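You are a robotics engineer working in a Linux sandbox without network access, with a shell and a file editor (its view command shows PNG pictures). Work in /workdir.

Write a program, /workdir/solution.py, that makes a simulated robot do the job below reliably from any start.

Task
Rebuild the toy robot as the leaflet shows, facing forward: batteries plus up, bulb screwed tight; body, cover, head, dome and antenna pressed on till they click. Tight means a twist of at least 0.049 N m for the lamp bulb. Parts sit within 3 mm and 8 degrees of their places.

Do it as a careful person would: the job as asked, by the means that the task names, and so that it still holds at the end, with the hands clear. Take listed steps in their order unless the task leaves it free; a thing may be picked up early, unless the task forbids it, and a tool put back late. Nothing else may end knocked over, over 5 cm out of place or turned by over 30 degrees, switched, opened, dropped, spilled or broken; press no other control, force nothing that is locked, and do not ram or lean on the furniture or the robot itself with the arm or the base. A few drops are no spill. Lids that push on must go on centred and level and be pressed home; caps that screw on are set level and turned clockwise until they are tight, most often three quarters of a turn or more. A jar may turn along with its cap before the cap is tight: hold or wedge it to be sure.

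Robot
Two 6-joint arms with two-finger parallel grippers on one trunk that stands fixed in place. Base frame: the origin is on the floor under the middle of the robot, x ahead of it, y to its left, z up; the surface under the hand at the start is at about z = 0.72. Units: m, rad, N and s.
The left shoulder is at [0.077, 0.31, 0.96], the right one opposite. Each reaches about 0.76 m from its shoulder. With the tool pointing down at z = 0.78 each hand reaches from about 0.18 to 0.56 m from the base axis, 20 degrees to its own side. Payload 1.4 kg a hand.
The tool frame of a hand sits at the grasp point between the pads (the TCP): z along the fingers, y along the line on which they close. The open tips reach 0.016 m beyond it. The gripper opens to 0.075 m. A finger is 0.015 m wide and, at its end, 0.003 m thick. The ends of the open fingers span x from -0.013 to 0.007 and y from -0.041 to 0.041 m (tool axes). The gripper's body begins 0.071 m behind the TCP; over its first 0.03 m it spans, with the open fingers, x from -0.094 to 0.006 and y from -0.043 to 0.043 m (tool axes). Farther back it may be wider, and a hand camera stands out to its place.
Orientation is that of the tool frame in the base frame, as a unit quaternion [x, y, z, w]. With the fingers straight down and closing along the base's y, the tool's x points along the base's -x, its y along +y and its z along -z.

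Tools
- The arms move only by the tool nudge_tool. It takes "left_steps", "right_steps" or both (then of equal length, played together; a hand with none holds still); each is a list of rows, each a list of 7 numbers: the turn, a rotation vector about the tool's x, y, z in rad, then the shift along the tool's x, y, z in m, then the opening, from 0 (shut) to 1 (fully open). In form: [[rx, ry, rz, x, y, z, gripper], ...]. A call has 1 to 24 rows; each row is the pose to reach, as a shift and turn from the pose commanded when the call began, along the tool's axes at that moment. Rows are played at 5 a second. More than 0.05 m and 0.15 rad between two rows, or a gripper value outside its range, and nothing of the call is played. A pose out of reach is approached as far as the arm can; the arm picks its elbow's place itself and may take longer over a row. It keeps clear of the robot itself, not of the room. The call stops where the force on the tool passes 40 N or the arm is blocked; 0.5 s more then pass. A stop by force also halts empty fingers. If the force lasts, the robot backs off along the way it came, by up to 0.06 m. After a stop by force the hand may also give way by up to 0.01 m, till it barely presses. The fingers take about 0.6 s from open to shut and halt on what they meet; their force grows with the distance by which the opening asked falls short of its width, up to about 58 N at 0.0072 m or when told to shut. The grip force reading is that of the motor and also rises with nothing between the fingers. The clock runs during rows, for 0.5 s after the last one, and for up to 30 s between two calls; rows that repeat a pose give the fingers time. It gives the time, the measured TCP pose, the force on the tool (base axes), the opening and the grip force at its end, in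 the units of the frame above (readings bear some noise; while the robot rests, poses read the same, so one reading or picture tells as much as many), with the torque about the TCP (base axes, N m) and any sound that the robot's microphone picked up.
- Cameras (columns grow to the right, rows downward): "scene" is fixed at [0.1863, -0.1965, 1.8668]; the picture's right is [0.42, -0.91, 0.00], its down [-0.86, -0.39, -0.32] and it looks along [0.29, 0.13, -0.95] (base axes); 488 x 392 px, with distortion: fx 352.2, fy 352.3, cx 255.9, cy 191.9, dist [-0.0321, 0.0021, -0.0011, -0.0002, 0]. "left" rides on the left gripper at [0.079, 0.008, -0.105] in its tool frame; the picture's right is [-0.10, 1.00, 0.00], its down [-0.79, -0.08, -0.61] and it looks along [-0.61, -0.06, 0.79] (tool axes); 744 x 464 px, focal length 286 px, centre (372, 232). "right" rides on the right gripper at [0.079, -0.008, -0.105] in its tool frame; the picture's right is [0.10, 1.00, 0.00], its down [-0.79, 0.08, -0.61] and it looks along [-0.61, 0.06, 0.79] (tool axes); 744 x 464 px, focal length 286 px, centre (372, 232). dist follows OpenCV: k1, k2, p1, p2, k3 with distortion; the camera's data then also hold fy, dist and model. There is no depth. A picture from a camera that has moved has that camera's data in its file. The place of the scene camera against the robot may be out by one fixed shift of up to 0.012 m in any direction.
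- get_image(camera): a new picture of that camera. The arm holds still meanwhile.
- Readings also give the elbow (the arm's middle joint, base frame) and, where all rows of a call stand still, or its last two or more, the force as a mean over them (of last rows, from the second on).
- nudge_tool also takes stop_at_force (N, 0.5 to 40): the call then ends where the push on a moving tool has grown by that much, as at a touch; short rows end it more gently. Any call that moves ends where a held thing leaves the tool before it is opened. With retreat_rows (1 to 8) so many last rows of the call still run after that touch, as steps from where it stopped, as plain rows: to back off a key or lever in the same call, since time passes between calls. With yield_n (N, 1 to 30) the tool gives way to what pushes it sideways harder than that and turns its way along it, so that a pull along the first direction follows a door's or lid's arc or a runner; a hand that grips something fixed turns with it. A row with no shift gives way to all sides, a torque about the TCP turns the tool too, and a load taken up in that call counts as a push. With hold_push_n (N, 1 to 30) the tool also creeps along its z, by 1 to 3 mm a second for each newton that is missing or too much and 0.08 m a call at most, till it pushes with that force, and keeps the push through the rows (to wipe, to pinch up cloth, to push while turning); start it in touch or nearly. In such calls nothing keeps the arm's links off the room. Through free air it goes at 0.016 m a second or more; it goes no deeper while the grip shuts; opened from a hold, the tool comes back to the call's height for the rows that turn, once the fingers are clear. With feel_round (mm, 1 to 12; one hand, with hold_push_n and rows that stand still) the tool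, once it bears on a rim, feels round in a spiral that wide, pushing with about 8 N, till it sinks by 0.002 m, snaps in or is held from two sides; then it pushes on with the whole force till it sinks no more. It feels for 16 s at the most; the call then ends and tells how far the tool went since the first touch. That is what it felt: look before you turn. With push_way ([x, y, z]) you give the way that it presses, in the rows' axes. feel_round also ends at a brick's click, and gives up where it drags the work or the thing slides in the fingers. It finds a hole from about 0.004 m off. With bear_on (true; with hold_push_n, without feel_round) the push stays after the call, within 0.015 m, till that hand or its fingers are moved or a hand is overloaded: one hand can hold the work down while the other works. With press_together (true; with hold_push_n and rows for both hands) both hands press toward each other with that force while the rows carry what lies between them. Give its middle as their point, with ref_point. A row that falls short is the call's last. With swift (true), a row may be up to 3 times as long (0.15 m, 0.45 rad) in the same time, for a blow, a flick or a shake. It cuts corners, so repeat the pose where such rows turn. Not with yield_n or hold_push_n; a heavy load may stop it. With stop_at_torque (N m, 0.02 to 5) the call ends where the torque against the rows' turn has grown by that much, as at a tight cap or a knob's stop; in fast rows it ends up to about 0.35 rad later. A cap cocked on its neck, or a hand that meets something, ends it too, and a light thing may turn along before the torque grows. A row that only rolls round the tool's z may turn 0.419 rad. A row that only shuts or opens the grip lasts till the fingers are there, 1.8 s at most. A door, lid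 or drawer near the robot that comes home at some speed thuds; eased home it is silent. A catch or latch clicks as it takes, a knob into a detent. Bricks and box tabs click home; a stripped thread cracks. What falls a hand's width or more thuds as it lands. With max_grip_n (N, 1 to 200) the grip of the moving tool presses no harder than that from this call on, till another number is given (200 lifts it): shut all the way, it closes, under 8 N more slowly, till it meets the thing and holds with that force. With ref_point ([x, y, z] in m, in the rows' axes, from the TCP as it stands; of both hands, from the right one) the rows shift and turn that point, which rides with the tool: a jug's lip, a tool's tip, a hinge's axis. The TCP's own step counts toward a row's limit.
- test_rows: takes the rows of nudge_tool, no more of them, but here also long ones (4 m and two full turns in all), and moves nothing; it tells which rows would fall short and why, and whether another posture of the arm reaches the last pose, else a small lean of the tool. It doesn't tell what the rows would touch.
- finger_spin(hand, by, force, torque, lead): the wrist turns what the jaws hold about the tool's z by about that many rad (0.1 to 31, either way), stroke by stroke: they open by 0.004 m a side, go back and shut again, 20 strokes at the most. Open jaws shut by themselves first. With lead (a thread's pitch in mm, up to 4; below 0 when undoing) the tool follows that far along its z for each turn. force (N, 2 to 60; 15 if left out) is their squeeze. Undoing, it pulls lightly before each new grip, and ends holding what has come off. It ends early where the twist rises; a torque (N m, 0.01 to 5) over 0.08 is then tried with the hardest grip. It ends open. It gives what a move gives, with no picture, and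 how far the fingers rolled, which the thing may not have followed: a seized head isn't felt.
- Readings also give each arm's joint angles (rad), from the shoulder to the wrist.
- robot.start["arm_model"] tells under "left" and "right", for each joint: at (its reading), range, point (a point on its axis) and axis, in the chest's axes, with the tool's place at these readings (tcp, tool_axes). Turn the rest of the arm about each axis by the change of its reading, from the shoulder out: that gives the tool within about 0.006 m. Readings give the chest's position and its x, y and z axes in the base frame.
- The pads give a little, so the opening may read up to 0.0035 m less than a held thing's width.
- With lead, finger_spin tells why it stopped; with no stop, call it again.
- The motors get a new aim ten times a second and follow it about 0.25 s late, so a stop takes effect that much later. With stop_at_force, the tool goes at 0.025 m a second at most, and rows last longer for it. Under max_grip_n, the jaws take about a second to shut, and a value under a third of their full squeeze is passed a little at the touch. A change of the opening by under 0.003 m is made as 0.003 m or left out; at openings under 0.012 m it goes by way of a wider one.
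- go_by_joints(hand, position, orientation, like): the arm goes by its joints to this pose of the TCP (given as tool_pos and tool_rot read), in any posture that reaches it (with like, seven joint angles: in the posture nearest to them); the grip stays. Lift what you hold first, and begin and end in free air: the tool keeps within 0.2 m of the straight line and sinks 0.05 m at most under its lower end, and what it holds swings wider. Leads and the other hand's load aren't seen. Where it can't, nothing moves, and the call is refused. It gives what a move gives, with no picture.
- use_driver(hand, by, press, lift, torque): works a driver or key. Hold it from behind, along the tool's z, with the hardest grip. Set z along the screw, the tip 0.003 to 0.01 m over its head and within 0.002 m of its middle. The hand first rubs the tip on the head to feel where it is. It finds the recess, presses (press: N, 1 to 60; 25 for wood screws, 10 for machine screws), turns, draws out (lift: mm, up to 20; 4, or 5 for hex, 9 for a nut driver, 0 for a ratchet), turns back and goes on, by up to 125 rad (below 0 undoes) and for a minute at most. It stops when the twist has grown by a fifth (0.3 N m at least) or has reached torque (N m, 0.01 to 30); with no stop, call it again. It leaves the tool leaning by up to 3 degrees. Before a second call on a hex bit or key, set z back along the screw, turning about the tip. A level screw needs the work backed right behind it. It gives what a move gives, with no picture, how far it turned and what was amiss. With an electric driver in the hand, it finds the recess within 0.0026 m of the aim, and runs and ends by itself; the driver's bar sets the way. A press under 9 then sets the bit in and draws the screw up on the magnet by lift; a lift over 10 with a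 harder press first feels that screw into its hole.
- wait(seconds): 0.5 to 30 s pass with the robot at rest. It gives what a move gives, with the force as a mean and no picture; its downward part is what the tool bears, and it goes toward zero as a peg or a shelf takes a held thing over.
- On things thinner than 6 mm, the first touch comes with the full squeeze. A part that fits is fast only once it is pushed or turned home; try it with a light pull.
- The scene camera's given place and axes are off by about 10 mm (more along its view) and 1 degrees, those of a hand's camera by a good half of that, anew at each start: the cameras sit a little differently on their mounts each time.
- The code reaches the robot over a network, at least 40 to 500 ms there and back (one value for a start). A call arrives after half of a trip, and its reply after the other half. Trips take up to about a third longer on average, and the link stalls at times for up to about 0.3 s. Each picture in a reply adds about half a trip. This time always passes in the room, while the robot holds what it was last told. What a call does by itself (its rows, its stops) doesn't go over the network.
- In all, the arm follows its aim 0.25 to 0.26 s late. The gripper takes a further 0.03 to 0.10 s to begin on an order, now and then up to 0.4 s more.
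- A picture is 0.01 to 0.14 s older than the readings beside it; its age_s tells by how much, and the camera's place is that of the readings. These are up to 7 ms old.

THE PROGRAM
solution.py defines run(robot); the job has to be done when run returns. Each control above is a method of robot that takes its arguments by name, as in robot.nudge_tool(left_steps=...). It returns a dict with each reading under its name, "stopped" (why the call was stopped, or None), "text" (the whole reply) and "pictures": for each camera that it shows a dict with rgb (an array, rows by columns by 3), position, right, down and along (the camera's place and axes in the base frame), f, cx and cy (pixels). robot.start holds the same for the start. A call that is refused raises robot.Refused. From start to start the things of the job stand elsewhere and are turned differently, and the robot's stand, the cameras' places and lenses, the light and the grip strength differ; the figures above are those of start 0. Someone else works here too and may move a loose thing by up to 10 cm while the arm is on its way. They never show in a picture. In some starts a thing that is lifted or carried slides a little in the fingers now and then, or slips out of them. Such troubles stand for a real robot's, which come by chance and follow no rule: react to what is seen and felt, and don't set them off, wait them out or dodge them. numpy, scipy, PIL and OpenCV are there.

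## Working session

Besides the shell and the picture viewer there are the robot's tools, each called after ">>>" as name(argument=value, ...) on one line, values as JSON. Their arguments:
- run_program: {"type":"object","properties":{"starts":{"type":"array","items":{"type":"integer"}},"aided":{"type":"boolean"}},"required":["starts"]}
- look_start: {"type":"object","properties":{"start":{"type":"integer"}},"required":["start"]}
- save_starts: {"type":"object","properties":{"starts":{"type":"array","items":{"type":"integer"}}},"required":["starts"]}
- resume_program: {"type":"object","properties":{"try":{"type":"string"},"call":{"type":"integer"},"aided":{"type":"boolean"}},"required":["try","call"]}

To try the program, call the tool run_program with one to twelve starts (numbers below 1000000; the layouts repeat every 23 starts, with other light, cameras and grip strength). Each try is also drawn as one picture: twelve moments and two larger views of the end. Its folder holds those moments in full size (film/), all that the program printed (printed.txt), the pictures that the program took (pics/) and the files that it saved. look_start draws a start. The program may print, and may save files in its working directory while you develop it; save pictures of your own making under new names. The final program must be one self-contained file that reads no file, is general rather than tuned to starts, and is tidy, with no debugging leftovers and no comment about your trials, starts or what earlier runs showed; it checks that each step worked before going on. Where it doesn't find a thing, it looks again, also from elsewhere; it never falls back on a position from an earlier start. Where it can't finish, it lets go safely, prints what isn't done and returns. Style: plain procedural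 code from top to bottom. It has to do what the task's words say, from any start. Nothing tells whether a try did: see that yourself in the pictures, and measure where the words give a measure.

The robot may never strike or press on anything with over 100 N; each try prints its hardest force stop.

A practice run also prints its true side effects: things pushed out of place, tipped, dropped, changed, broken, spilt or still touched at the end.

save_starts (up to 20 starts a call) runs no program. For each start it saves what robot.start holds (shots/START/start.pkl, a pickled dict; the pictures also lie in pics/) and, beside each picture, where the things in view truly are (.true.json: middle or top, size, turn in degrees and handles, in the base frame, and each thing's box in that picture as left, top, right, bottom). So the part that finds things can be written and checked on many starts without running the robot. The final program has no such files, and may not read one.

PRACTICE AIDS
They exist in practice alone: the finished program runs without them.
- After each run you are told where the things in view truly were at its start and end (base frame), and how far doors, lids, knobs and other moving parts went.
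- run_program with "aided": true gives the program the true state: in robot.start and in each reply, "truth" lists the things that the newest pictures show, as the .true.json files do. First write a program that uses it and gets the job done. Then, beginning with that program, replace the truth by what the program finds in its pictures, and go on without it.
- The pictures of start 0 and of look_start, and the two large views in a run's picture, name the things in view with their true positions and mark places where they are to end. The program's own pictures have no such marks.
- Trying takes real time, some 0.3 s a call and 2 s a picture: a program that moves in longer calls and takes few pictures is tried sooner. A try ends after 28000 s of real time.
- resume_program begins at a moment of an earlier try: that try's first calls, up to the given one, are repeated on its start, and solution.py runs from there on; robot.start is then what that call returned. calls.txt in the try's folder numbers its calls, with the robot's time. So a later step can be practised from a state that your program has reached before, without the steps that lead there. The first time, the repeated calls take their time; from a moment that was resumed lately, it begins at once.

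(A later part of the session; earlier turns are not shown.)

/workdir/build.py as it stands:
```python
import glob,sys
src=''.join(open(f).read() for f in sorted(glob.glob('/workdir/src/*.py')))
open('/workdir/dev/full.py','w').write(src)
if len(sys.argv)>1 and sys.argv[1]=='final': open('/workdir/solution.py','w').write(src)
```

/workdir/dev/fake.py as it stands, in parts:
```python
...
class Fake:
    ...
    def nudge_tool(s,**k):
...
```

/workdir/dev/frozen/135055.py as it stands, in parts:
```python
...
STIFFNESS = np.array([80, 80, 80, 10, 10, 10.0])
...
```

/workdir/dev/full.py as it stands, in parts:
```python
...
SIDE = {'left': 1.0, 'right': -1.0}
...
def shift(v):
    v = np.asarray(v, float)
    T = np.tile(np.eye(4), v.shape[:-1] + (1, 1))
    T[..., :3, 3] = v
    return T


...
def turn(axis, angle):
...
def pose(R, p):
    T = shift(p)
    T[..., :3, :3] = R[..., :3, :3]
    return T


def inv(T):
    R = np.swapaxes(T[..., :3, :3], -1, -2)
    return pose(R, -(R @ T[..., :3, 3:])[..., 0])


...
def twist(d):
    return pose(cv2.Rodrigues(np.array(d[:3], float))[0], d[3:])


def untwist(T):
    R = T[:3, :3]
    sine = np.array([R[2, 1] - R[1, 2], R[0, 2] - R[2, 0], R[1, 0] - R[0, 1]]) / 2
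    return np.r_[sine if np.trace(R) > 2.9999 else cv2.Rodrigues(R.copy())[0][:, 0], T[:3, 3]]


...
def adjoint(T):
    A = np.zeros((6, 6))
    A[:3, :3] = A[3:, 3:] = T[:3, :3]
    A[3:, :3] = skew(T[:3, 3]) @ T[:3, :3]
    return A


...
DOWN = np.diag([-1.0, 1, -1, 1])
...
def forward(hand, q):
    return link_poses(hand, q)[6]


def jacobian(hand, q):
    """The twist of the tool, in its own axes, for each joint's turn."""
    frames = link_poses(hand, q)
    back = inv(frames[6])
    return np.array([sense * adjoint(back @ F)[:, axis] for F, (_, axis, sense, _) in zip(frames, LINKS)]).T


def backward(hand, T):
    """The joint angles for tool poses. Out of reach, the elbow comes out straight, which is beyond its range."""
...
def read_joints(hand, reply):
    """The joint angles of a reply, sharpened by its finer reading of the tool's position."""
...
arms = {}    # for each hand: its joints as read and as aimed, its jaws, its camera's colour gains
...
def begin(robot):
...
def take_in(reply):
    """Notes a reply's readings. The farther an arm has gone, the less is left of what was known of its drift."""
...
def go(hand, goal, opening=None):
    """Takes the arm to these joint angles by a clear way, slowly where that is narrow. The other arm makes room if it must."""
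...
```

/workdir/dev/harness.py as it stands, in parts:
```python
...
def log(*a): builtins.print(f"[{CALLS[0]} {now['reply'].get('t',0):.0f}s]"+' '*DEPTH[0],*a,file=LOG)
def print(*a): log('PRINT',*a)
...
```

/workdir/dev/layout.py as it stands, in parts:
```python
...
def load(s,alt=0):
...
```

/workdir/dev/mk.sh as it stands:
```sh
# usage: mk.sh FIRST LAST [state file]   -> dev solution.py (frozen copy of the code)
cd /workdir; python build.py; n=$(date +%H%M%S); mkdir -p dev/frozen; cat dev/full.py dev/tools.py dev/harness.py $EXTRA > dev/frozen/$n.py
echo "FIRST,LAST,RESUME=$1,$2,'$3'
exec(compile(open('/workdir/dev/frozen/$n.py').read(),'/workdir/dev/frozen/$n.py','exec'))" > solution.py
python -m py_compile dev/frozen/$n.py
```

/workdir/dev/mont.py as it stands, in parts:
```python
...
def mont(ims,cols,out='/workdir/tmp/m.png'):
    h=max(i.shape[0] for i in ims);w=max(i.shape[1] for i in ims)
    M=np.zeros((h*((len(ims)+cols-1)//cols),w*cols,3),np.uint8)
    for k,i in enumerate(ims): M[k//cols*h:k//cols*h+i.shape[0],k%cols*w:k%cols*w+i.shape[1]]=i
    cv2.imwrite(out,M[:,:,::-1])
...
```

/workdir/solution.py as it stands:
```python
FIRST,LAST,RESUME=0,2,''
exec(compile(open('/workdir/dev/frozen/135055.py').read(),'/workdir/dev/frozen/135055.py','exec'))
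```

```bash
cd /workdir; grep -v ' look:' runs/011_start7/log.txt | cut -c1-210 | sed -n '1,125p'
```

```text
[12 14s] survey 
[14 17s]  adopt: base q0.79 rivals 1 est [574, -63, 767] y138 t0 true [577, -63, 767] y-40 t0
[14 17s]  adopt: body q0.75 rivals 1 est [647, 82, 757] y-137 t90 true [640, 93, 762] y-135 t90
[14 17s]  adopt: panel q0.65 rivals 1 est [489, 82, 750] y-92 t0 true [490, 88, 754] y-90 t0
[14 17s]  adopt: tray q0.92 rivals 0 est [552, 137, 728] y-92 t0 true [555, 140, 728] y-90 t0
[14 17s]  adopt: leg 1 q0.87 rivals 0 est [576, 192, 761] y89 t0 true [577, 197, 761] y-89 t0
[14 17s]  adopt: leg 2 q0.77 rivals 0 est [590, 268, 745] y131 t0 true [589, 273, 745] y-48 t0
[14 17s]  adopt: battery 1 q0.75 rivals 0 est [554, 270, 735] y-1 t3 true [547, 276, 744] y-85 t0
[14 17s]  adopt: battery 2 q0.72 rivals 0 est [493, 257, 745] y-1 t0 true [491, 260, 744] y-76 t0
[16 22s]  adopt: cover q0.72 rivals 1 est [541, -249, 752] y-90 t2 true [552, -250, 751] y-90 t0
[16 22s]  adopt: rack q0.84 rivals 0 est [545, -282, 762] y-91 t0 true [555, -280, 762] y-90 t0
[16 22s]  adopt: head q0.78 rivals 1 est [503, -356, 756] y171 t1 true [513, -351, 757] y171 t0
[16 22s]  adopt: dome q0.74 rivals 0 est [361, -156, 740] y66 t90 true [370, -155, 740] y-113 t90
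[16 22s]  adopt: antenna q0.65 rivals 0 est [441, -359, 727] y-11 t89 true [451, -360, 726] y169 t90
[18 27s]  adopt: arm 1 q0.75 rivals 1 est [613, -218, 780] y-90 t1 true [620, -215, 779] y-90 t2
[18 27s]  adopt: arm 2 q0.71 rivals 1 est [609, -316, 783] y-89 t1 true [620, -320, 779] y-90 t2
[27 45s]  adopt: bulb q0.71 rivals 0 est [496, -399, 713] y117 t88 true [485, -402, 727] y-156 t90
[29 49s]  adopt: base q0.80 rivals 1 est [579, -59, 767] y-40 t0 true [577, -63, 767] y-40 t0
[38 65s] ======== STEP 0 ('base', 'room', (0, 0, 0), 0)
[38 65s] inspect base
[39 70s]  aim_camera: right dist 0.217 tilt 40
[40 70s] inspect: base True doubt 4.4 rivals 0 est [578, -59, 767] y-40 t0 true [577, -63, 767] y-40 t0
[40 70s] plan: base cost 0.5 right w48 lean 30>30 last True to [ 0.32 -0.04  0.72] pad [ 0. -2. 77.]
[40 70s] take_hold base
[44 77s]  glide: [-0.1 -0.1 -0.1 0.6 1.4 -1.1] F[-4.5, -1.2, 0.1]
[45 78s] take_hold: width 47.9/48.0 force 46.0 off [0.1 0.0 -0.1 -0.4 -0.0 1.8]
[46 81s] glide: [1.4 -3.2 -0.0 11.0 6.6 24.3] F[-4.9, -2.4, -5.6]
[47 81s] check_hold base 0.78 moved [0.4 -0.2 0.2 -0.7 0.0 -0.1] w47.9 est [566, -65, 774] y-40 t4 true [564, -69, 772] y-40 t4
[47 81s] plan: base cost 0.3 right w48 lean 27>30 last True to [ 0.32 -0.04  0.72] pad [ 0. -4. 78.]
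[47 81s] put_down base
[50 89s]  check_hold base 0.80 moved [-0.5 -4.4 -0.2 0.3 0.0 3.6] w47.9 est [315, -41, 771] y-135 t3 true [314, -43, 770] y-135 t3
[51 91s]  glide: [0.4 -0.5 0.3 2.6 2.1 -2.5] F[-3.2, -1.8, 2.2]
[51 91s]  let_go base
[54 96s]   glide: [-0.1 0.2 0.2 -3.2 -1.2 0.1] F[0.3, -0.1, -0.1]
[54 96s]  let_go: est [317, -42, 768] y-135 t1 true [314, -43, 770] y-135 t3
[55 96s] put_down: est [315, -41, 767] y-135 t0 true [314, -45, 767] y-135 t0
[55 96s] ======== STEP 1 ('leg', 'base', (20, 0, 30), 0)
[55 96s] inspect leg 1
[56 102s]  aim_camera: left dist 0.159 tilt 39
[57 102s] inspect: leg 1 True doubt 2.4 rivals 0 est [579, 202, 761] y91 t0 true [577, 197, 761] y-89 t0
[57 102s] plan: leg 1 cost 0.1 left w30 lean 7>7 last True to [ 0.3  -0.06  0.8 ] pad [ 1.  0. 23.]
[57 102s] take_hold leg 1
[61 114s]  glide: [-0.1 -0.5 -0.2 2.0 -0.4 1.9] F[-1.4, 0.0, -0.5]
[64 131s]  creep 3 [-0.1 -0.5 -0.2 2.0 -0.4 1.9] > [0.2 0.2 -0.5 -1.3 0.6 0.4]
[65 132s] take_hold: width 29.6/30.0 force 23.4 off [0.0 -0.1 0.1 -0.7 -0.0 -0.4]
[66 135s] glide: [-0.1 -0.7 0.0 2.4 0.1 7.0] F[1.7, -0.3, -1.2]
[67 135s] check_hold leg 1 0.87 moved [0.1 -0.3 0.0 1.1 0.1 -0.2] w29.6 est [575, 202, 784] y-88 t179 true [574, 197, 784] y-89 t1
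[67 135s] plan: leg 1 cost 0.0 left w30 lean 8>8 last True to [ 0.3  -0.06  0.8 ] pad [ 0. -0. 24.]
[67 135s] put_in leg 1
[71 152s]  check_hold leg 1 0.61 moved [0.0 0.1 -0.0 0.0 -0.0 -0.0] w29.6 est [302, -55, 851] y-134 t0 true [299, -60, 850] y46 t0
[72 159s]  aim_camera: right dist 0.190 tilt 61
[74 159s]  look_at_toy: off [0.1 -0.8 1.0 1.4 1.0 74.2] doubt 0.92
[74 159s]  lead_in 
[75 161s]   glide: [0.2 -0.3 -0.4 0.2 0.5 1.1] F[-0.2, 0.6, -1.2]
[82 199s]   creep 7 [0.2 -0.3 -0.4 0.3 0.5 1.1] > [0.6 -0.6 -0.2 -0.6 2.7 -1.5]
[84 199s]   look_at_toy: off [-0.1 -1.0 0.2 2.6 3.7 71.1] doubt 0.78
[91 238s]   creep 7 [0.6 -0.8 -0.2 -0.0 2.8 -1.1] > [-0.0 -1.4 -0.7 0.9 -0.4 0.1]
[93 238s]   look_at_toy: off [-0.9 -1.2 0.7 2.2 1.2 69.9] doubt 0.71
[100 276s]   creep 7 [0.2 -1.5 -0.7 1.5 0.6 0.2] > [0.1 -1.5 -0.1 1.0 -0.6 1.9]
[102 276s]   look_at_toy: off [-1.0 -1.1 0.1 0.4 0.4 67.9] doubt 0.65
[109 315s]   creep 7 [0.0 -1.5 -0.1 0.8 -1.2 2.1] > [0.8 -1.1 -0.2 -0.8 2.3 -1.4]
[111 315s]   look_at_toy: off [-0.4 -1.4 0.2 2.0 3.6 71.1] doubt 0.63
[118 353s]   creep 7 [0.8 -1.3 -0.2 -0.3 2.1 -1.1] > [0.6 -1.3 -0.2 0.1 0.9 -0.2]
[120 353s]   look_at_toy: off [-0.5 -1.3 0.2 1.4 2.6 70.2] doubt 0.59
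[121 356s]   glide: [-0.3 -0.5 0.0 0.4 -1.9 2.9] F[-0.3, 0.4, -1.1]
[122 357s]   glide: [0.2 -0.1 -0.1 -0.9 1.1 0.0] F[0.7, 0.0, -0.1]
[129 391s]   creep 7 [0.2 -0.1 -0.1 -0.9 1.1 0.0] > [-0.5 -0.3 -0.1 0.0 -1.1 0.5]
[131 391s]   look_at_toy: off [-0.4 0.1 0.0 0.1 0.7 66.2] doubt 0.60
[132 394s]   dip: 8.2 z 810.8 F[-1.5, 6.1, 1.3]
[134 394s]   look_at_toy: off [-1.0 0.3 0.0 -0.4 -0.6 60.7] doubt 0.54
[136 400s]  glide: [0.1 0.1 -0.0 -0.1 0.5 -1.6] F[-1.5, 3.5, -0.1]
[138 400s]  look_at_toy: off [0.1 -0.0 0.1 0.2 0.3 0.2] doubt 0.49
[138 400s]  let_go leg 1
[141 406s]   glide: [-0.2 -0.0 -0.1 -1.1 0.2 4.0] F[0.3, -0.1, -1.1]
[141 406s]  let_go: est [301, -55, 776] y-135 t0 true [300, -59, 776] y45 t1
[143 406s]  look_at_toy: off [-0.4 0.4 -0.3 -0.7 -0.3 -0.6] doubt 0.58
[143 406s] put_in: est [301, -54, 775] y-135 t1 true [300, -58, 775] y45 t0
[143 406s] ======== STEP 2 ('leg', 'base', (-20, 0, 30), 0)
[143 406s] inspect leg 2
[144 412s]  aim_camera: left dist 0.158 tilt 40
[145 412s] inspect: leg 2 True doubt 1.9 rivals 0 est [589, 280, 744] y132 t1 true [589, 273, 745] y-48 t0
[145 412s] plan: leg 2 cost 0.1 left w30 lean 16>15 last True to [ 0.33 -0.03  0.75] pad [-1.  0. 27.]
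[145 412s] take_hold leg 2
[149 424s]  glide: [0.2 0.3 -0.2 -0.3 0.0 -2.1] F[-6.6, 0.2, 0.0]
[152 439s]  creep 3 [0.2 0.3 -0.2 -0.3 0.0 -2.1] > [0.0 0.1 -0.1 0.9 0.2 0.6]
[153 441s] take_hold: width 29.6/30.0 force 21.2 off [-0.0 0.3 0.0 1.4 -0.0 1.8]
[154 444s] glide: [-0.0 -0.8 -0.1 2.4 -0.5 9.4] F[-1.3, -0.7, -2.3]
[155 444s] check_hold leg 2 0.83 moved [0.1 0.7 -0.2 -1.6 0.1 -0.3] w29.6 est [588, 280, 766] y-47 t1 true [588, 273, 766] y-48 t1
[155 444s] plan: leg 2 cost 0.1 left w30 lean 15>16 last True to [ 0.33 -0.03  0.75] pad [-2. -0. 28.]
[155 444s] put_in leg 2
[158 453s]  check_hold leg 2 0.84 moved [0.0 -0.3 -0.1 -0.0 0.1 0.0] w29.6 est [331, -26, 853] y-135 t0 true [330, -31, 854] y44 t1
[159 457s]  aim_camera: right dist 0.224 tilt 71
[161 457s]  look_at_toy: off [0.4 0.4 0.1 -0.5 2.1 78.6] doubt 0.50
[161 457s]  lead_in 
[162 460s]   glide: [-0.4 -0.0 -0.2 -0.1 -1.2 1.7] F[-1.4, 2.7, -0.9]
[168 488s]   creep 6 [-0.4 -0.0 -0.2 -0.1 -1.3 1.7] > [-0.0 -0.2 -0.1 0.2 0.4 0.0]
[170 488s]   look_at_toy: off [-0.3 -0.1 0.1 1.6 1.7 69.8] doubt 0.42
[173 500s]   creep 3 [-0.1 -0.2 -0.1 1.0 0.7 0.2] > [-0.1 -0.1 -0.3 0.1 0.3 -0.0]
[175 500s]   look_at_toy: off [-0.2 -0.0 0.3 1.0 2.1 70.0] doubt 0.36
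[176 502s]   glide: [-0.1 -0.1 -0.1 0.1 0.3 1.3] F[-0.8, 1.1, 0.6]
[183 540s]   creep 7 [-0.1 -0.1 -0.1 0.1 0.2 1.3] > [-0.7 -0.7 -0.3 1.9 -2.2 0.6]
[185 540s]   look_at_toy: off [-0.9 0.1 0.2 0.2 -2.0 66.1] doubt 0.37
[192 578s]   creep 7 [-0.7 -0.6 -0.2 2.0 -2.1 0.4] > [-0.8 -0.5 -0.4 0.2 -1.5 1.0]
[194 578s]   look_at_toy: off [-0.9 0.3 0.4 -0.3 -0.2 65.5] doubt 0.35
[201 617s]   creep 7 [-0.8 -0.4 -0.4 0.4 -1.1 1.0] > [-0.6 -0.5 -0.3 0.7 -1.4 2.0]
[203 617s]   look_at_toy: off [-0.8 0.1 0.3 0.3 -0.6 64.4] doubt 0.34
[208 644s]   creep 5 [-0.6 -0.5 -0.3 1.1 -1.0 2.1] > [-0.6 -0.3 -0.1 0.1 -0.1 -0.2]
[210 644s]   look_at_toy: off [-0.6 0.2 0.2 0.2 0.7 66.9] doubt 0.33
[211 647s]   dip: 8.9 z 808.9 F[-3.7, 4.2, 0.9]
[213 647s]   look_at_toy: off [-1.5 0.3 0.2 -0.1 -0.7 58.8] doubt 0.31
[214 653s]  glide: [-0.0 0.0 -0.3 -0.1 -0.4 -0.4] F[-1.2, 1.2, 0.7]
[216 653s]  look_at_toy: off [-0.0 0.1 0.3 -0.3 -0.2 -0.1] doubt 0.31
[216 653s]  let_go leg 2
[219 658s]   glide: [-0.3 -0.3 -0.3 -1.0 1.1 3.1] F[1.5, -0.4, -1.0]
[219 658s]  let_go: est [330, -26, 775] y-135 t0 true [328, -31, 775] y44 t1
[221 658s]  look_at_toy: off [-0.7 1.2 -0.1 -0.8 -0.5 -0.4] doubt 0.76
[221 658s] put_in: est [329, -26, 775] y-135 t1 true [328, -31, 775] y44 t0
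```

```bash
cd /workdir
export OMP_NUM_THREADS=1 OPENBLAS_NUM_THREADS=1; cat > dev/calls.py <<'E'
exec(open('/workdir/dev/full.py').read());exec(open('/workdir/dev/tools.py').read())
import glob
def moves(pattern):
    """yields folder, call, who, hand, aims (rows x 6), q before, q after, bias, dt, reply"""
    for f in sorted(glob.glob(f'/workdir/runs/{pattern}/rec.pkl')):
        REC,_=pickle.load(open(f,'rb'));t=0
        for c,n,k,rep,before,who in REC:
            if n=='nudge_tool':
                h='left' if 'left_steps' in k else 'right';aim,q,b=before[h]
                A=np.array([backward(h,forward(h,aim)@twist(r[:6])) for r in k[h+'_steps']])
                yield f.split('/')[-2],c,who,h,np.vstack([aim,A]),q,read_joints(h,rep),b,rep['t']-t,rep
            t=rep.get('t',t)
E
cat > tmp/chk.py <<'E'
exec(open('/workdir/dev/calls.py').read())
D=[m for m in moves('011*') if m[2]=='creep' and len(m[4])==25]
print(len(D))
im=np.full((1000,1800,3),255,np.uint8)
for j in range(6):
    ox,oy=300+600*(j%3),250+500*(j//3)
    for v in range(-25,26,5):
        cv2.line(im,(ox+v*11,oy-240),(ox+v*11,oy+240),(200,200,200) if v else (0,0,0));cv2.line(im,(ox-280,oy+v*14),(ox+280,oy+v*14),(200,200,200) if v else (0,0,0)) if abs(v)<16 else 0
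    for f,c,w,h,A,q0,q1,b,dt,rep in D:
        lead=(A[1,j]-q0[j])*1e3;d=(q1[j]-q0[j])*1e3
        cv2.circle(im,(int(ox+lead*11),int(oy-np.clip(d,-17,17)*14)),2,{'011_start7':(255,0,0),'011_start9':(0,150,0),'011_start10':(0,0,255)}[f],-1)
mont([im],1)
E
python tmp/chk.py
```

```text
278
```

View /workdir/tmp/m.png

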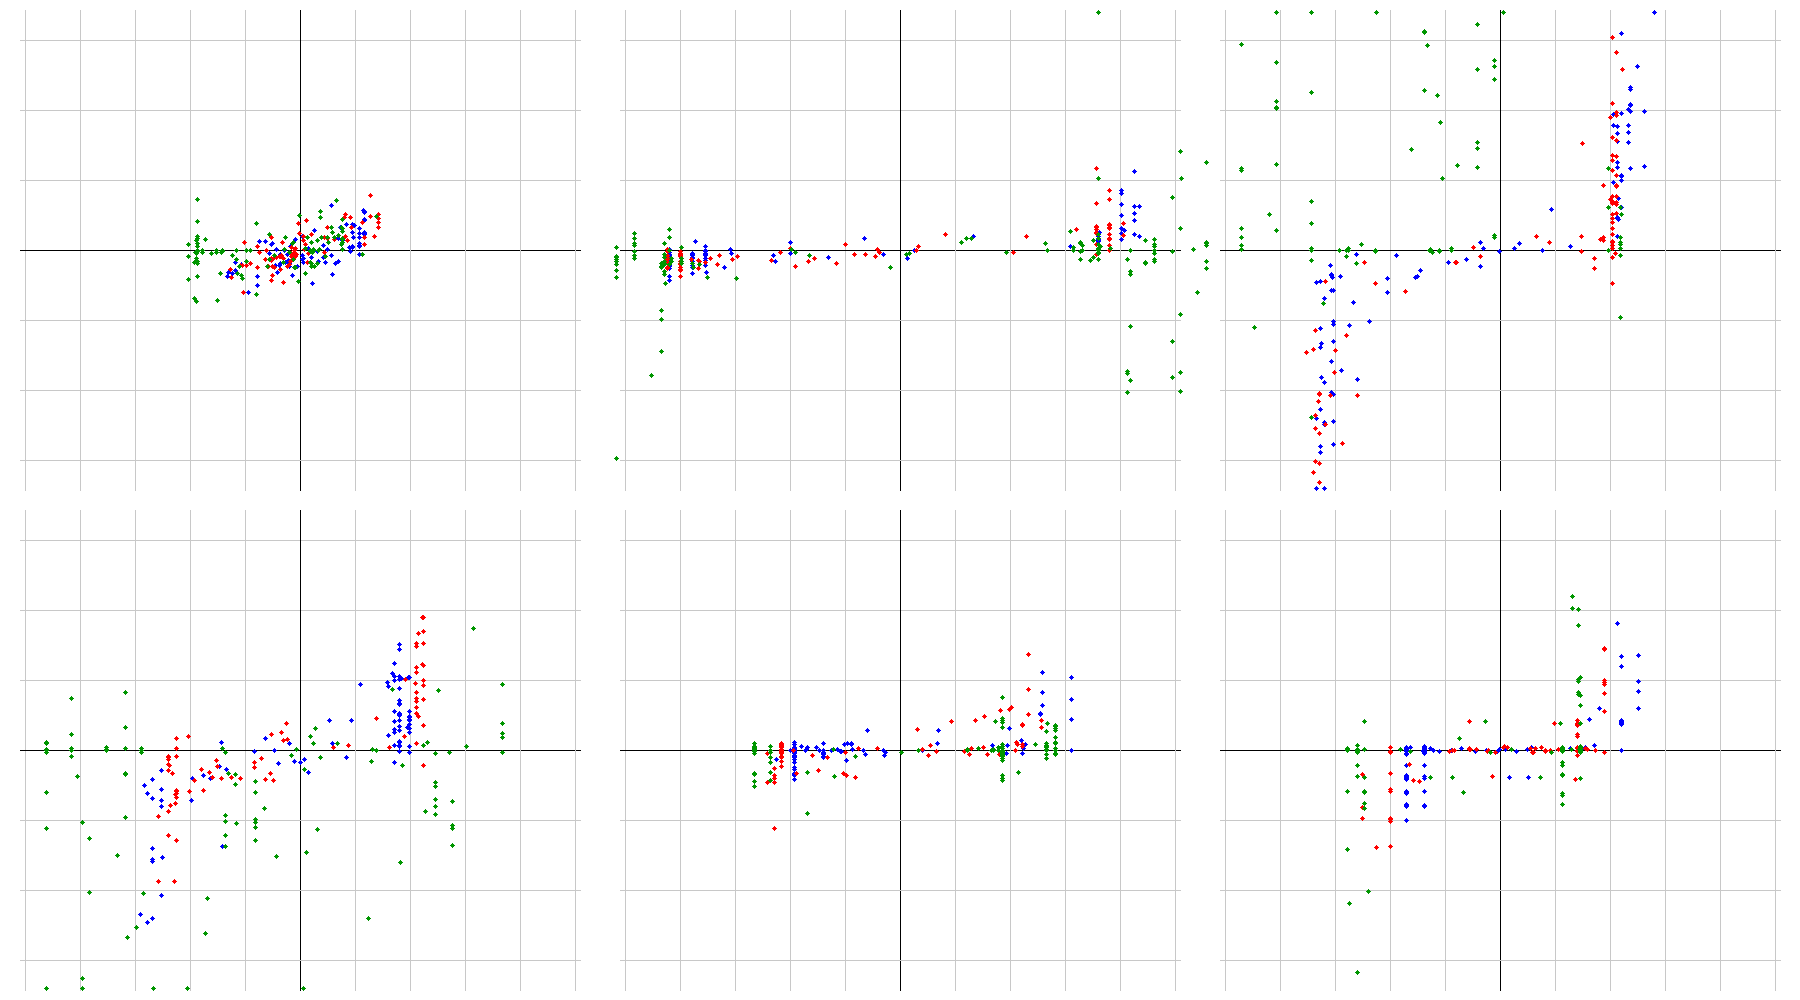

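```bash
cd /workdir; cat > dev/t_joint.py <<'E'
exec(compile(open('/workdir/dev/full.py').read(),'/workdir/dev/full.py','exec'))
import pickle,os
def run(robot):
    begin(robot);mode=int(os.getcwd().split('start')[-1])%4;R=[];rng=np.random.default_rng(0)
    for h in SIDE: go(h,backward(h,shift([0.33,0.14*SIDE[h],0.9])@turn(2,-0.6*SIDE[h])@DOWN))
    def both(A,tag):
        k={h+'_steps':[untwist(inv(forward(h,arms[h]['aim']))@forward(h,a)).tolist()+[1] for a in A[h]] for h in SIDE}
        q0={h:arms[h]['q'] for h in SIDE};r=robot.nudge_tool(**k);take_in(r)
        for h in SIDE:
            arms[h]['aim']=A[h][-1];R.append((tag,h,np.array(A[h]),q0[h],arms[h]['q'],r[h+'_ft_force'],r[h+'_wrist_torque'],r['t'],r[h+'_tool_pos']))
    Q={h:arms[h]['aim'].copy() for h in SIDE};F=np.array([6,23,13,11,11,10])*1e-3
    if mode==0:
        for k in [*range(0,40),*range(40,-40,-1),*range(-40,20)]: both({h:[Q[h]+F*k/12] for h in SIDE},'stair')
    if mode==1:
        for k in range(160):
            a={h:rng.choice([-1,1],6)*rng.uniform(0.8,2.4,6)*F for h in SIDE}
            both({h:[arms[h]['q']+a[h],arms[h]['q']] for h in SIDE},'pulse')
    if mode==2:
        for k in range(75):
            T={h:Q[h]+rng.normal(0,0.006,6) for h in SIDE};n=[1,2,1][k%3];amp=[np.linspace(3,0.6,10),np.linspace(2.2,0.7,8),np.linspace(2.6,0.8,20)][k%3]
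            both({h:[T[h]+F*a*(-1)**i for i,a in enumerate(amp) for _ in range(n)]+[T[h]] for h in SIDE},f'dither{k%3}')
    if mode==3:
        for k in range(70):
            T={h:Q[h]+rng.normal(0,0.004,6) for h in SIDE};n=[2,5,12][k%3]
            both({h:[T[h]-F-0.025]*3+[T[h]+F-0.025*(1-(i+1)/n) for i in range(n)]+[T[h]+F]*2+[T[h]] for h in SIDE},f'stroke{n}')
    pickle.dump(R,open('joint.pkl','wb'))
E
cp dev/t_joint.py solution.py; grep -v ' look:' runs/011_start9/log.txt | cut -c1-200 | grep -v 'creep\|adopt' | sed -n '1,62p'
```

```text
[12 14s] survey 
[38 67s] ======== STEP 0 ('base', 'room', (0, 0, 0), 0)
[38 67s] inspect base
[39 71s]  aim_camera: right dist 0.217 tilt 41
[40 71s] inspect: base True doubt 3.4 rivals 0 est [491, -123, 767] y-59 t0 true [490, -121, 767] y-60 t0
[40 71s] plan: base cost 0.0 right w48 lean 7>7 last True to [ 0.32 -0.04  0.72] pad [ 0. -1. 78.]
[40 71s] take_hold base
[44 80s]  glide: [-0.4 0.2 0.6 -1.8 -0.6 -1.6] F[0.9, -0.6, -0.4]
[45 81s] take_hold: width 47.8/48.0 force 44.7 off [0.0 0.3 -0.1 1.9 -0.0 1.2]
[46 84s] glide: [0.8 -2.0 -0.0 6.9 2.7 19.1] F[-3.0, -0.3, -5.8]
[47 84s] check_hold base 0.82 moved [0.1 0.0 -0.5 -0.2 -0.0 -0.0] w47.8 est [484, -126, 778] y-59 t2 true [482, -124, 777] y-60 t2
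[47 84s] plan: base cost 0.0 right w48 lean 6>8 last True to [ 0.32 -0.04  0.72] pad [-0.  0. 79.]
[47 84s] put_down base
[49 90s]  check_hold base 0.80 moved [0.1 -0.7 0.0 -0.0 0.0 -0.1] w47.8 est [317, -47, 776] y-135 t3 true [317, -44, 776] y-135 t3
[50 93s]  glide: [1.6 -1.4 0.3 3.2 7.3 -3.5] F[1.7, 0.0, 3.6]
[50 93s]  let_go base
[53 97s]   glide: [0.1 -0.1 0.2 -1.1 0.9 2.4] F[-0.3, -1.2, -1.4]
[53 97s]  let_go: est [317, -49, 769] y-135 t2 true [317, -44, 776] y-135 t3
[54 97s] put_down: est [316, -49, 767] y-136 t0 true [315, -46, 767] y-136 t0
[54 97s] ======== STEP 1 ('leg', 'base', (20, 0, 30), 0)
[54 97s] inspect leg 1
[55 102s]  aim_camera: left dist 0.161 tilt 40
[56 102s] inspect: leg 1 True doubt 2.9 rivals 0 est [508, 228, 735] y7 t90 true [506, 233, 735] y-173 t90
[56 102s] plan: leg 1 cost 2.2 left w26 lean 45>45 last True to [ 0.3  -0.06  0.8 ] pad [ 0. -9. 30.]
[56 102s] take_hold leg 1
[62 124s]  glide: [-0.4 -0.1 -0.6 -2.0 -6.1 -3.6] F[-0.2, 2.1, 3.0]
[62 124s] PRINT Trying again: the fingers did not get round the leg.
[62 124s] recover 
[63 126s]  glide: [0.3 -0.3 0.1 2.1 1.7 4.7] F[2.0, -0.3, -2.0]
[64 129s]  glide: [0.1 -0.0 0.1 -0.5 0.7 1.3] F[1.2, -0.7, -0.5]
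[64 129s] inspect leg 1
[65 134s]  aim_camera: left dist 0.160 tilt 40
[66 134s] inspect: leg 1 True doubt 2.7 rivals 0 est [508, 229, 735] y-173 t90 true [506, 233, 735] y-173 t90
[66 134s] plan: leg 1 cost 2.2 left w26 lean 45>45 last True to [ 0.3  -0.06  0.8 ] pad [ 0. -9. 30.]
[66 134s] take_hold leg 1
[70 152s]  glide: [-0.8 -0.2 -0.4 -0.3 -5.4 -3.1] F[-2.9, 0.8, 2.9]
[78 191s] take_hold: width 25.5/26.0 force 20.4 off [0.0 1.1 -0.1 0.6 0.1 4.2]
[79 194s] glide: [0.1 -0.8 -0.0 2.1 0.3 7.7] F[0.0, 0.3, -2.3]
[80 194s] check_hold leg 1 0.77 moved [-0.0 -0.6 0.6 0.9 0.0 1.8] w25.5 est [507, 227, 756] y-173 t91 true [505, 233, 757] y-173 t90
[80 194s] plan: leg 1 cost 3.1 left w26 lean 44>46 last False to [0.33 0.13 0.77] pad [ -0. -12.  24.]
[80 194s] put_down leg 1
[83 223s]  check_hold leg 1 0.49 moved [0.0 -0.3 -0.1 2.0 -0.0 1.6] w25.4 est [329, 131, 762] y0 t179 true [326, 136, 761] y1 t5
[84 226s]  glide: [1.1 -0.2 0.1 0.8 2.8 -4.2] F[-2.1, 1.3, 3.3]
[84 226s]  let_go leg 1
[87 231s]   glide: [-0.2 0.4 0.3 -1.8 1.5 0.3] F[0.1, -1.2, 0.2]
[87 231s]  let_go: est [329, 127, 747] y-0 t179 true [326, 136, 761] y1 t5
[88 231s] put_down: est [328, 128, 744] y-1 t179 true [327, 134, 745] y0 t0
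[88 231s] inspect leg 1
[89 235s]  aim_camera: left dist 0.157 tilt 51
[90 235s] inspect: leg 1 True doubt 2.5 rivals 0 est [328, 130, 744] y0 t179 true [327, 134, 745] y0 t0
[90 235s] plan: leg 1 cost 0.0 left w30 lean 1>0 last True to [ 0.3  -0.06  0.8 ] pad [ 1.  0. 23.]
[90 235s] take_hold leg 1
[94 248s]  glide: [0.0 0.0 0.1 -1.6 -0.5 -0.5] F[1.3, -0.3, -0.3]
[95 250s] take_hold: width 29.6/30.0 force 22.0 off [-0.0 0.0 -0.0 1.8 -0.0 0.5]
[96 253s] glide: [0.2 0.3 0.0 -1.9 1.4 1.8] F[2.4, -1.7, -0.8]
[97 253s] check_hold leg 1 0.92 moved [-0.4 -0.4 -0.1 -0.0 -0.0 -0.8] w29.6 est [330, 129, 773] y180 t179 true [329, 133, 773] y0 t0
[97 253s] plan: leg 1 cost 0.0 left w30 lean 1>0 last True to [ 0.3  -0.06  0.8 ] pad [-1.  0. 23.]
[97 253s] put_in leg 1
[100 264s]  check_hold leg 1 0.92 moved [-0.1 0.2 -0.1 0.1 0.1 0.1] w29.6 est [303, -64, 851] y-136 t0 true [302, -60, 850] y45 t1
[101 264s]  TEXT nudge_tool right hand out of reach, approached as far as the arm can: row 19 (row 19: the arm would meet the other arm; short by 0.003 m and 0.017 rad)
[101 270s]  aim_camera: right dist 0.229 tilt 70
[103 270s]  look_at_toy: off [-0.1 -0.1 0.3 -0.1 0.4 74.8] doubt 0.53
```

>>> run_program(starts=[100,101,102,103], aided=true)

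```text
start 100: the program ran to its end; ended at 206 s after 182 calls; force stops 0; side effects: none; picture: runs/012_start100/film.png
truly, at the start (base frame, m): track base middle [0.487, -0.072, 0.767], turned 46.0 degrees; robot leg middle [0.575, 0.307, 0.745], turned 40.0 degrees; robot leg middle [0.456, 0.269, 0.745], turned 109.0 degrees; battery middle [0.455, 0.212, 0.748], turned -93.0 degrees; battery middle [0.452, 0.162, 0.748], turned -93.0 degrees; dial panel middle [0.449, 0.09, 0.754], turned -93.0 degrees; robot arm middle [0.57, -0.215, 0.779], turned -90.0 degrees; robot arm middle [0.57, -0.32, 0.779], turned -90.0 degrees; robot body middle [0.601, 0.093, 0.762], turned -95.0 degrees; shoulder cover middle [0.502, -0.25, 0.751], turned -90.0 degrees; robot head middle [0.496, -0.425, 0.741], turned 122.0 degrees; lamp bulb middle [0.613, -0.291, 0.727], turned 131.0 degrees; lamp dome middle [0.328, -0.213, 0.739], turned -51.0 degrees; antenna middle [0.401, -0.287, 0.726], turned 81.0 degrees; foam block middle [0.505, -0.28, 0.762], turned -90.0 degrees; foam block middle [0.516, 0.139, 0.728], turned -93.0 degrees
truly, at the end (base frame, m): track base middle [0.487, -0.072, 0.767], turned 46.0 degrees; robot leg middle [0.456, 0.269, 0.745], turned 109.0 degrees; battery middle [0.455, 0.212, 0.748], turned -93.0 degrees; battery middle [0.452, 0.162, 0.748], turned -93.0 degrees; dial panel middle [0.449, 0.09, 0.754], turned -93.0 degrees; robot arm middle [0.57, -0.215, 0.779], turned -90.0 degrees; robot arm middle [0.57, -0.32, 0.779], turned -90.0 degrees; robot body middle [0.601, 0.093, 0.762], turned -95.0 degrees; shoulder cover middle [0.502, -0.25, 0.751], turned -90.0 degrees; robot head middle [0.496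, -0.425, 0.741], turned 122.0 degrees; lamp bulb middle [0.613, -0.291, 0.727], turned 131.0 degrees; lamp dome middle [0.328, -0.213, 0.739], turned -51.0 degrees; antenna middle [0.401, -0.287, 0.726], turned 81.0 degrees; foam block middle [0.516, 0.139, 0.728], turned -93.0 degrees; foam block middle [0.505, -0.28, 0.762], turned -90.0 degrees

start 101: the program crashed; ended at 147 s after 142 calls; force stops 0; side effects: none; picture: runs/012_start101/film.png
truly, at the start (base frame, m): track base middle [0.49, -0.121, 0.767], turned -60.0 degrees; robot leg middle [0.604, 0.186, 0.761], turned -65.0 degrees; robot leg middle [0.506, 0.233, 0.735], turned -173.0 degrees; battery middle [0.45, 0.151, 0.748], turned -87.0 degrees; battery middle [0.458, 0.224, 0.744], turned -60.0 degrees; dial panel middle [0.457, 0.029, 0.754], turned -87.0 degrees; robot arm middle [0.57, -0.265, 0.779], turned -90.0 degrees; robot arm middle [0.57, -0.37, 0.779], turned -90.0 degrees; robot body middle [0.517, 0.033, 0.762], turned -75.0 degrees; shoulder cover middle [0.502, -0.3, 0.751], turned -90.0 degrees; robot head middle [0.502, -0.448, 0.752], turned 109.0 degrees; lamp bulb middle [0.437, -0.355, 0.742], turned -90.0 degrees; lamp dome middle [0.356, -0.238, 0.739], turned -164.0 degrees; antenna middle [0.503, -0.514, 0.726], turned 71.0 degrees; foam block middle [0.505, -0.33, 0.762], turned -90.0 degrees; foam block middle [0.519, 0.085, 0.728], turned -87.0 degrees
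truly, at the end (base frame, m): track base middle [0.49, -0.121, 0.767], turned -60.0 degrees; robot leg middle [0.604, 0.186, 0.761], turned -65.0 degrees; robot leg middle [0.506, 0.233, 0.735], turned -173.0 degrees; battery middle [0.45, 0.151, 0.748], turned -87.0 degrees; battery middle [0.458, 0.224, 0.744], turned -60.0 degrees; dial panel middle [0.457, 0.029, 0.754], turned -87.0 degrees; robot arm middle [0.57, -0.265, 0.779], turned -90.0 degrees; robot body middle [0.517, 0.033, 0.762], turned -75.0 degrees; shoulder cover middle [0.502, -0.3, 0.751], turned -90.0 degrees; robot head middle [0.502, -0.448, 0.752], turned 109.0 degrees; lamp dome middle [0.356, -0.238, 0.739], turned -164.0 degrees; foam block middle [0.505, -0.33, 0.762], turned -90.0 degrees; foam block middle [0.519, 0.085, 0.728], turned -87.0 degrees
Traceback (most recent call last):
  File "solution.py", line 17, in run
    both({h:[arms[h]['q']+a[h],arms[h]['q']] for h in SIDE},'pulse')
    ~~~~^^^^^^^^^^^^^^^^^^^^^^^^^^^^^^^^^^^^^^^^^^^^^^^^^^^^^^^^^^^^
  File "solution.py", line 8, in both
    q0={h:arms[h]['q'] for h in SIDE};r=robot.nudge_tool(**k);take_in(r)
                                        ~~~~~~~~~~~~~~~~^^^^^
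Refused: row 1 steps farther than a row can; nothing moved

start 102: the program crashed; ended at 6 s after 3 calls; force stops 0; side effects: none; picture: runs/012_start102/film.png
truly, at the start (base frame, m): track base middle [0.517, -0.091, 0.767], turned -99.0 degrees; robot leg middle [0.643, 0.233, 0.761], turned -170.0 degrees; robot leg middle [0.554, 0.159, 0.761], turned -107.0 degrees; battery middle [0.484, 0.265, 0.744], turned 72.0 degrees; battery middle [0.528, 0.248, 0.744], turned -49.0 degrees; dial panel middle [0.49, 0.088, 0.754], turned -90.0 degrees; robot arm middle [0.62, -0.215, 0.779], turned -90.0 degrees; robot arm middle [0.62, -0.32, 0.779], turned -90.0 degrees; robot body middle [0.601, 0.049, 0.762], turned 139.0 degrees; shoulder cover middle [0.552, -0.25, 0.751], turned -90.0 degrees; robot head middle [0.57, -0.419, 0.741], turned 135.0 degrees; lamp bulb middle [0.487, -0.305, 0.742], turned -90.0 degrees; lamp dome middle [0.388, -0.21, 0.739], turned 42.0 degrees; antenna middle [0.456, -0.433, 0.726], turned 87.0 degrees; foam block middle [0.555, -0.28, 0.762], turned -90.0 degrees; foam block middle [0.555, 0.14, 0.728], turned -90.0 degrees
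truly, at the end (base frame, m): track base middle [0.517, -0.091, 0.767], turned -99.0 degrees; robot leg middle [0.643, 0.233, 0.761], turned -170.0 degrees; robot leg middle [0.554, 0.159, 0.761], turned -107.0 degrees; battery middle [0.484, 0.265, 0.744], turned 72.0 degrees; battery middle [0.528, 0.248, 0.744], turned -49.0 degrees; dial panel middle [0.49, 0.088, 0.754], turned -90.0 degrees; robot arm middle [0.62, -0.215, 0.779], turned -90.0 degrees; robot arm middle [0.62, -0.32, 0.779], turned -90.0 degrees; robot body middle [0.601, 0.049, 0.762], turned 139.0 degrees; shoulder cover middle [0.552, -0.25, 0.751], turned -90.0 degrees; robot head middle [0.57, -0.419, 0.741], turned 135.0 degrees; lamp bulb middle [0.487, -0.305, 0.742], turned -90.0 degrees; lamp dome middle [0.388, -0.21, 0.739], turned 42.0 degrees; antenna middle [0.456, -0.433, 0.726], turned 87.0 degrees; foam block middle [0.555, 0.14, 0.728], turned -90.0 degrees; foam block middle [0.555, -0.28, 0.762], turned -90.0 degrees
Traceback (most recent call last):
  File "solution.py", line 21, in run
    both({h:[T[h]+F*a*(-1)**i for i,a in enumerate(amp) for _ in range(n)]+[T[h]] for h in SIDE},f'dither{k%3}')
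    ~~~~^^^^^^^^^^^^^^^^^^^^^^^^^^^^^^^^^^^^^^^^^^^^^^^^^^^^^^^^^^^^^^^^^^^^^^^^^^^^^^^^^^^^^^^^^^^^^^^^^^^^^^^^
  File "solution.py", line 8, in both
    q0={h:arms[h]['q'] for h in SIDE};r=robot.nudge_tool(**k);take_in(r)
                                        ~~~~~~~~~~~~~~~~^^^^^
Refused: row 2 steps farther than a row can; nothing moved

start 103: the program crashed; ended at 64 s after 22 calls; force stops 0; side effects: none; picture: runs/012_start103/film.png
truly, at the start (base frame, m): track base middle [0.595, -0.021, 0.767], turned -62.0 degrees; robot leg middle [0.474, 0.344, 0.745], turned 90.0 degrees; robot leg middle [0.537, 0.253, 0.761], turned -84.0 degrees; battery middle [0.571, 0.325, 0.744], turned -140.0 degrees; battery middle [0.481, 0.197, 0.748], turned -84.0 degrees; dial panel middle [0.488, 0.125, 0.754], turned -84.0 degrees; robot arm middle [0.62, -0.165, 0.779], turned -90.0 degrees; robot arm middle [0.62, -0.27, 0.779], turned -90.0 degrees; robot body middle [0.608, 0.125, 0.762], turned 100.0 degrees; shoulder cover middle [0.552, -0.2, 0.751], turned -90.0 degrees; robot head middle [0.535, -0.329, 0.757], turned 87.0 degrees; lamp bulb middle [0.45, -0.246, 0.727], turned -69.0 degrees; lamp dome middle [0.469, -0.175, 0.755], turned 161.0 degrees; antenna middle [0.466, -0.374, 0.726], turned 19.0 degrees; foam block middle [0.555, -0.23, 0.762], turned -90.0 degrees; foam block middle [0.547, 0.184, 0.728], turned -84.0 degrees
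truly, at the end (base frame, m): track base middle [0.595, -0.021, 0.767], turned -62.0 degrees; robot leg middle [0.474, 0.344, 0.745], turned 90.0 degrees; robot leg middle [0.537, 0.253, 0.761], turned -84.0 degrees; battery middle [0.571, 0.325, 0.744], turned -140.0 degrees; battery middle [0.481, 0.197, 0.748], turned -84.0 degrees; dial panel middle [0.488, 0.125, 0.754], turned -84.0 degrees; robot arm middle [0.62, -0.165, 0.779], turned -90.0 degrees; robot arm middle [0.62, -0.27, 0.779], turned -90.0 degrees; robot body middle [0.608, 0.125, 0.762], turned 100.0 degrees; shoulder cover middle [0.552, -0.2, 0.751], turned -90.0 degrees; robot head middle [0.535, -0.329, 0.757], turned 87.0 degrees; lamp bulb middle [0.45, -0.246, 0.727], turned -69.0 degrees; lamp dome middle [0.469, -0.175, 0.755], turned 161.0 degrees; antenna middle [0.466, -0.374, 0.726], turned 19.0 degrees; foam block middle [0.547, 0.184, 0.728], turned -84.0 degrees; foam block middle [0.555, -0.23, 0.762], turned -90.0 degrees
Traceback (most recent call last):
  File "solution.py", line 25, in run
    both({h:[T[h]-F-0.025]*3+[T[h]+F-0.025*(1-(i+1)/n) for i in range(n)]+[T[h]+F]*2+[T[h]] for h in SIDE},f'stroke{n}')
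    ~~~~^^^^^^^^^^^^^^^^^^^^^^^^^^^^^^^^^^^^^^^^^^^^^^^^^^^^^^^^^^^^^^^^^^^^^^^^^^^^^^^^^^^^^^^^^^^^^^^^^^^^^^^^^^^^^^^^
  File "solution.py", line 8, in both
    q0={h:arms[h]['q'] for h in SIDE};r=robot.nudge_tool(**k);take_in(r)
                                        ~~~~~~~~~~~~~~~~^^^^^
Refused: row 1 steps farther than a row can; nothing moved
```

```bash
cd /workdir; export OMP_NUM_THREADS=1 OPENBLAS_NUM_THREADS=1; cat > tmp/chk.py <<'E'
exec(open('/workdir/dev/calls.py').read())
R=pickle.load(open('/workdir/runs/012_start100/joint.pkl','rb'))
im=np.full((1000,1800,3),255,np.uint8)
for h,col in (('left',(255,0,0)),('right',(0,0,255))):
    L=[r for r in R if r[1]==h];A=np.array([r[2][-1] for r in L]);Q=np.array([r[4] for r in L])
    W=[]
    for r in L:
        T=forward(h,r[4]);J=adjoint(pose(T,np.zeros(3)))@jacobian(h,r[4]);W.append(-J.T@np.r_[r[6],r[5]]/STIFFNESS)
    W=np.array(W)
    for j in range(6):
        ox,oy=20+600*(j%3),250+500*(j//3)
        for v in range(-30,31,10): cv2.line(im,(ox,oy+v*7),(ox+560,oy+v*7),(200,200,200) if v else (0,0,0))
        cv2.polylines(im,[np.int32(np.c_[ox+3*np.arange(len(A)),oy-7e3*(A-Q)[:,j]])],False,col,1,cv2.LINE_AA)
        for i,w in enumerate(W[:,j]): cv2.circle(im,(ox+3*i,int(oy-7e3*w)),1,tuple(int(c*.6+80) for c in col),-1)
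mont([im],1)
E
python tmp/chk.py; python - <<'E'
s=open('/workdir/dev/t_joint.py').read()
s=s.replace("F=np.array([6,23,13,11,11,10])*1e-3","F=np.array([6,23,-13,-11,11,10])*1e-3")
s=s.replace("T[h]-F-0.025]","T[h]-F-0.025*np.sign(F)]").replace("T[h]+F-0.025*(1","T[h]+F-np.sign(F)*0.025*(1")
s=s.replace("r=robot.nudge_tool(**k);take_in(r)","\n        try: r=robot.nudge_tool(**k);take_in(r)\n        except robot.Refused: return").replace("SIDE};\n","SIDE}\n")
s=s.replace("np.linspace(3,0.6,10)","np.linspace(2.4,0.6,10)").replace("np.linspace(2.6,0.8,20)","np.linspace(2.4,0.8,20)")
s=s.replace("range(160)","range(130)").replace("range(75)","range(45)").replace("range(70)","range(45)")
open('/workdir/dev/t_joint.py','w').write(s)
E
cp dev/t_joint.py solution.py; python -m py_compile solution.py
```

```text
(no output)
```

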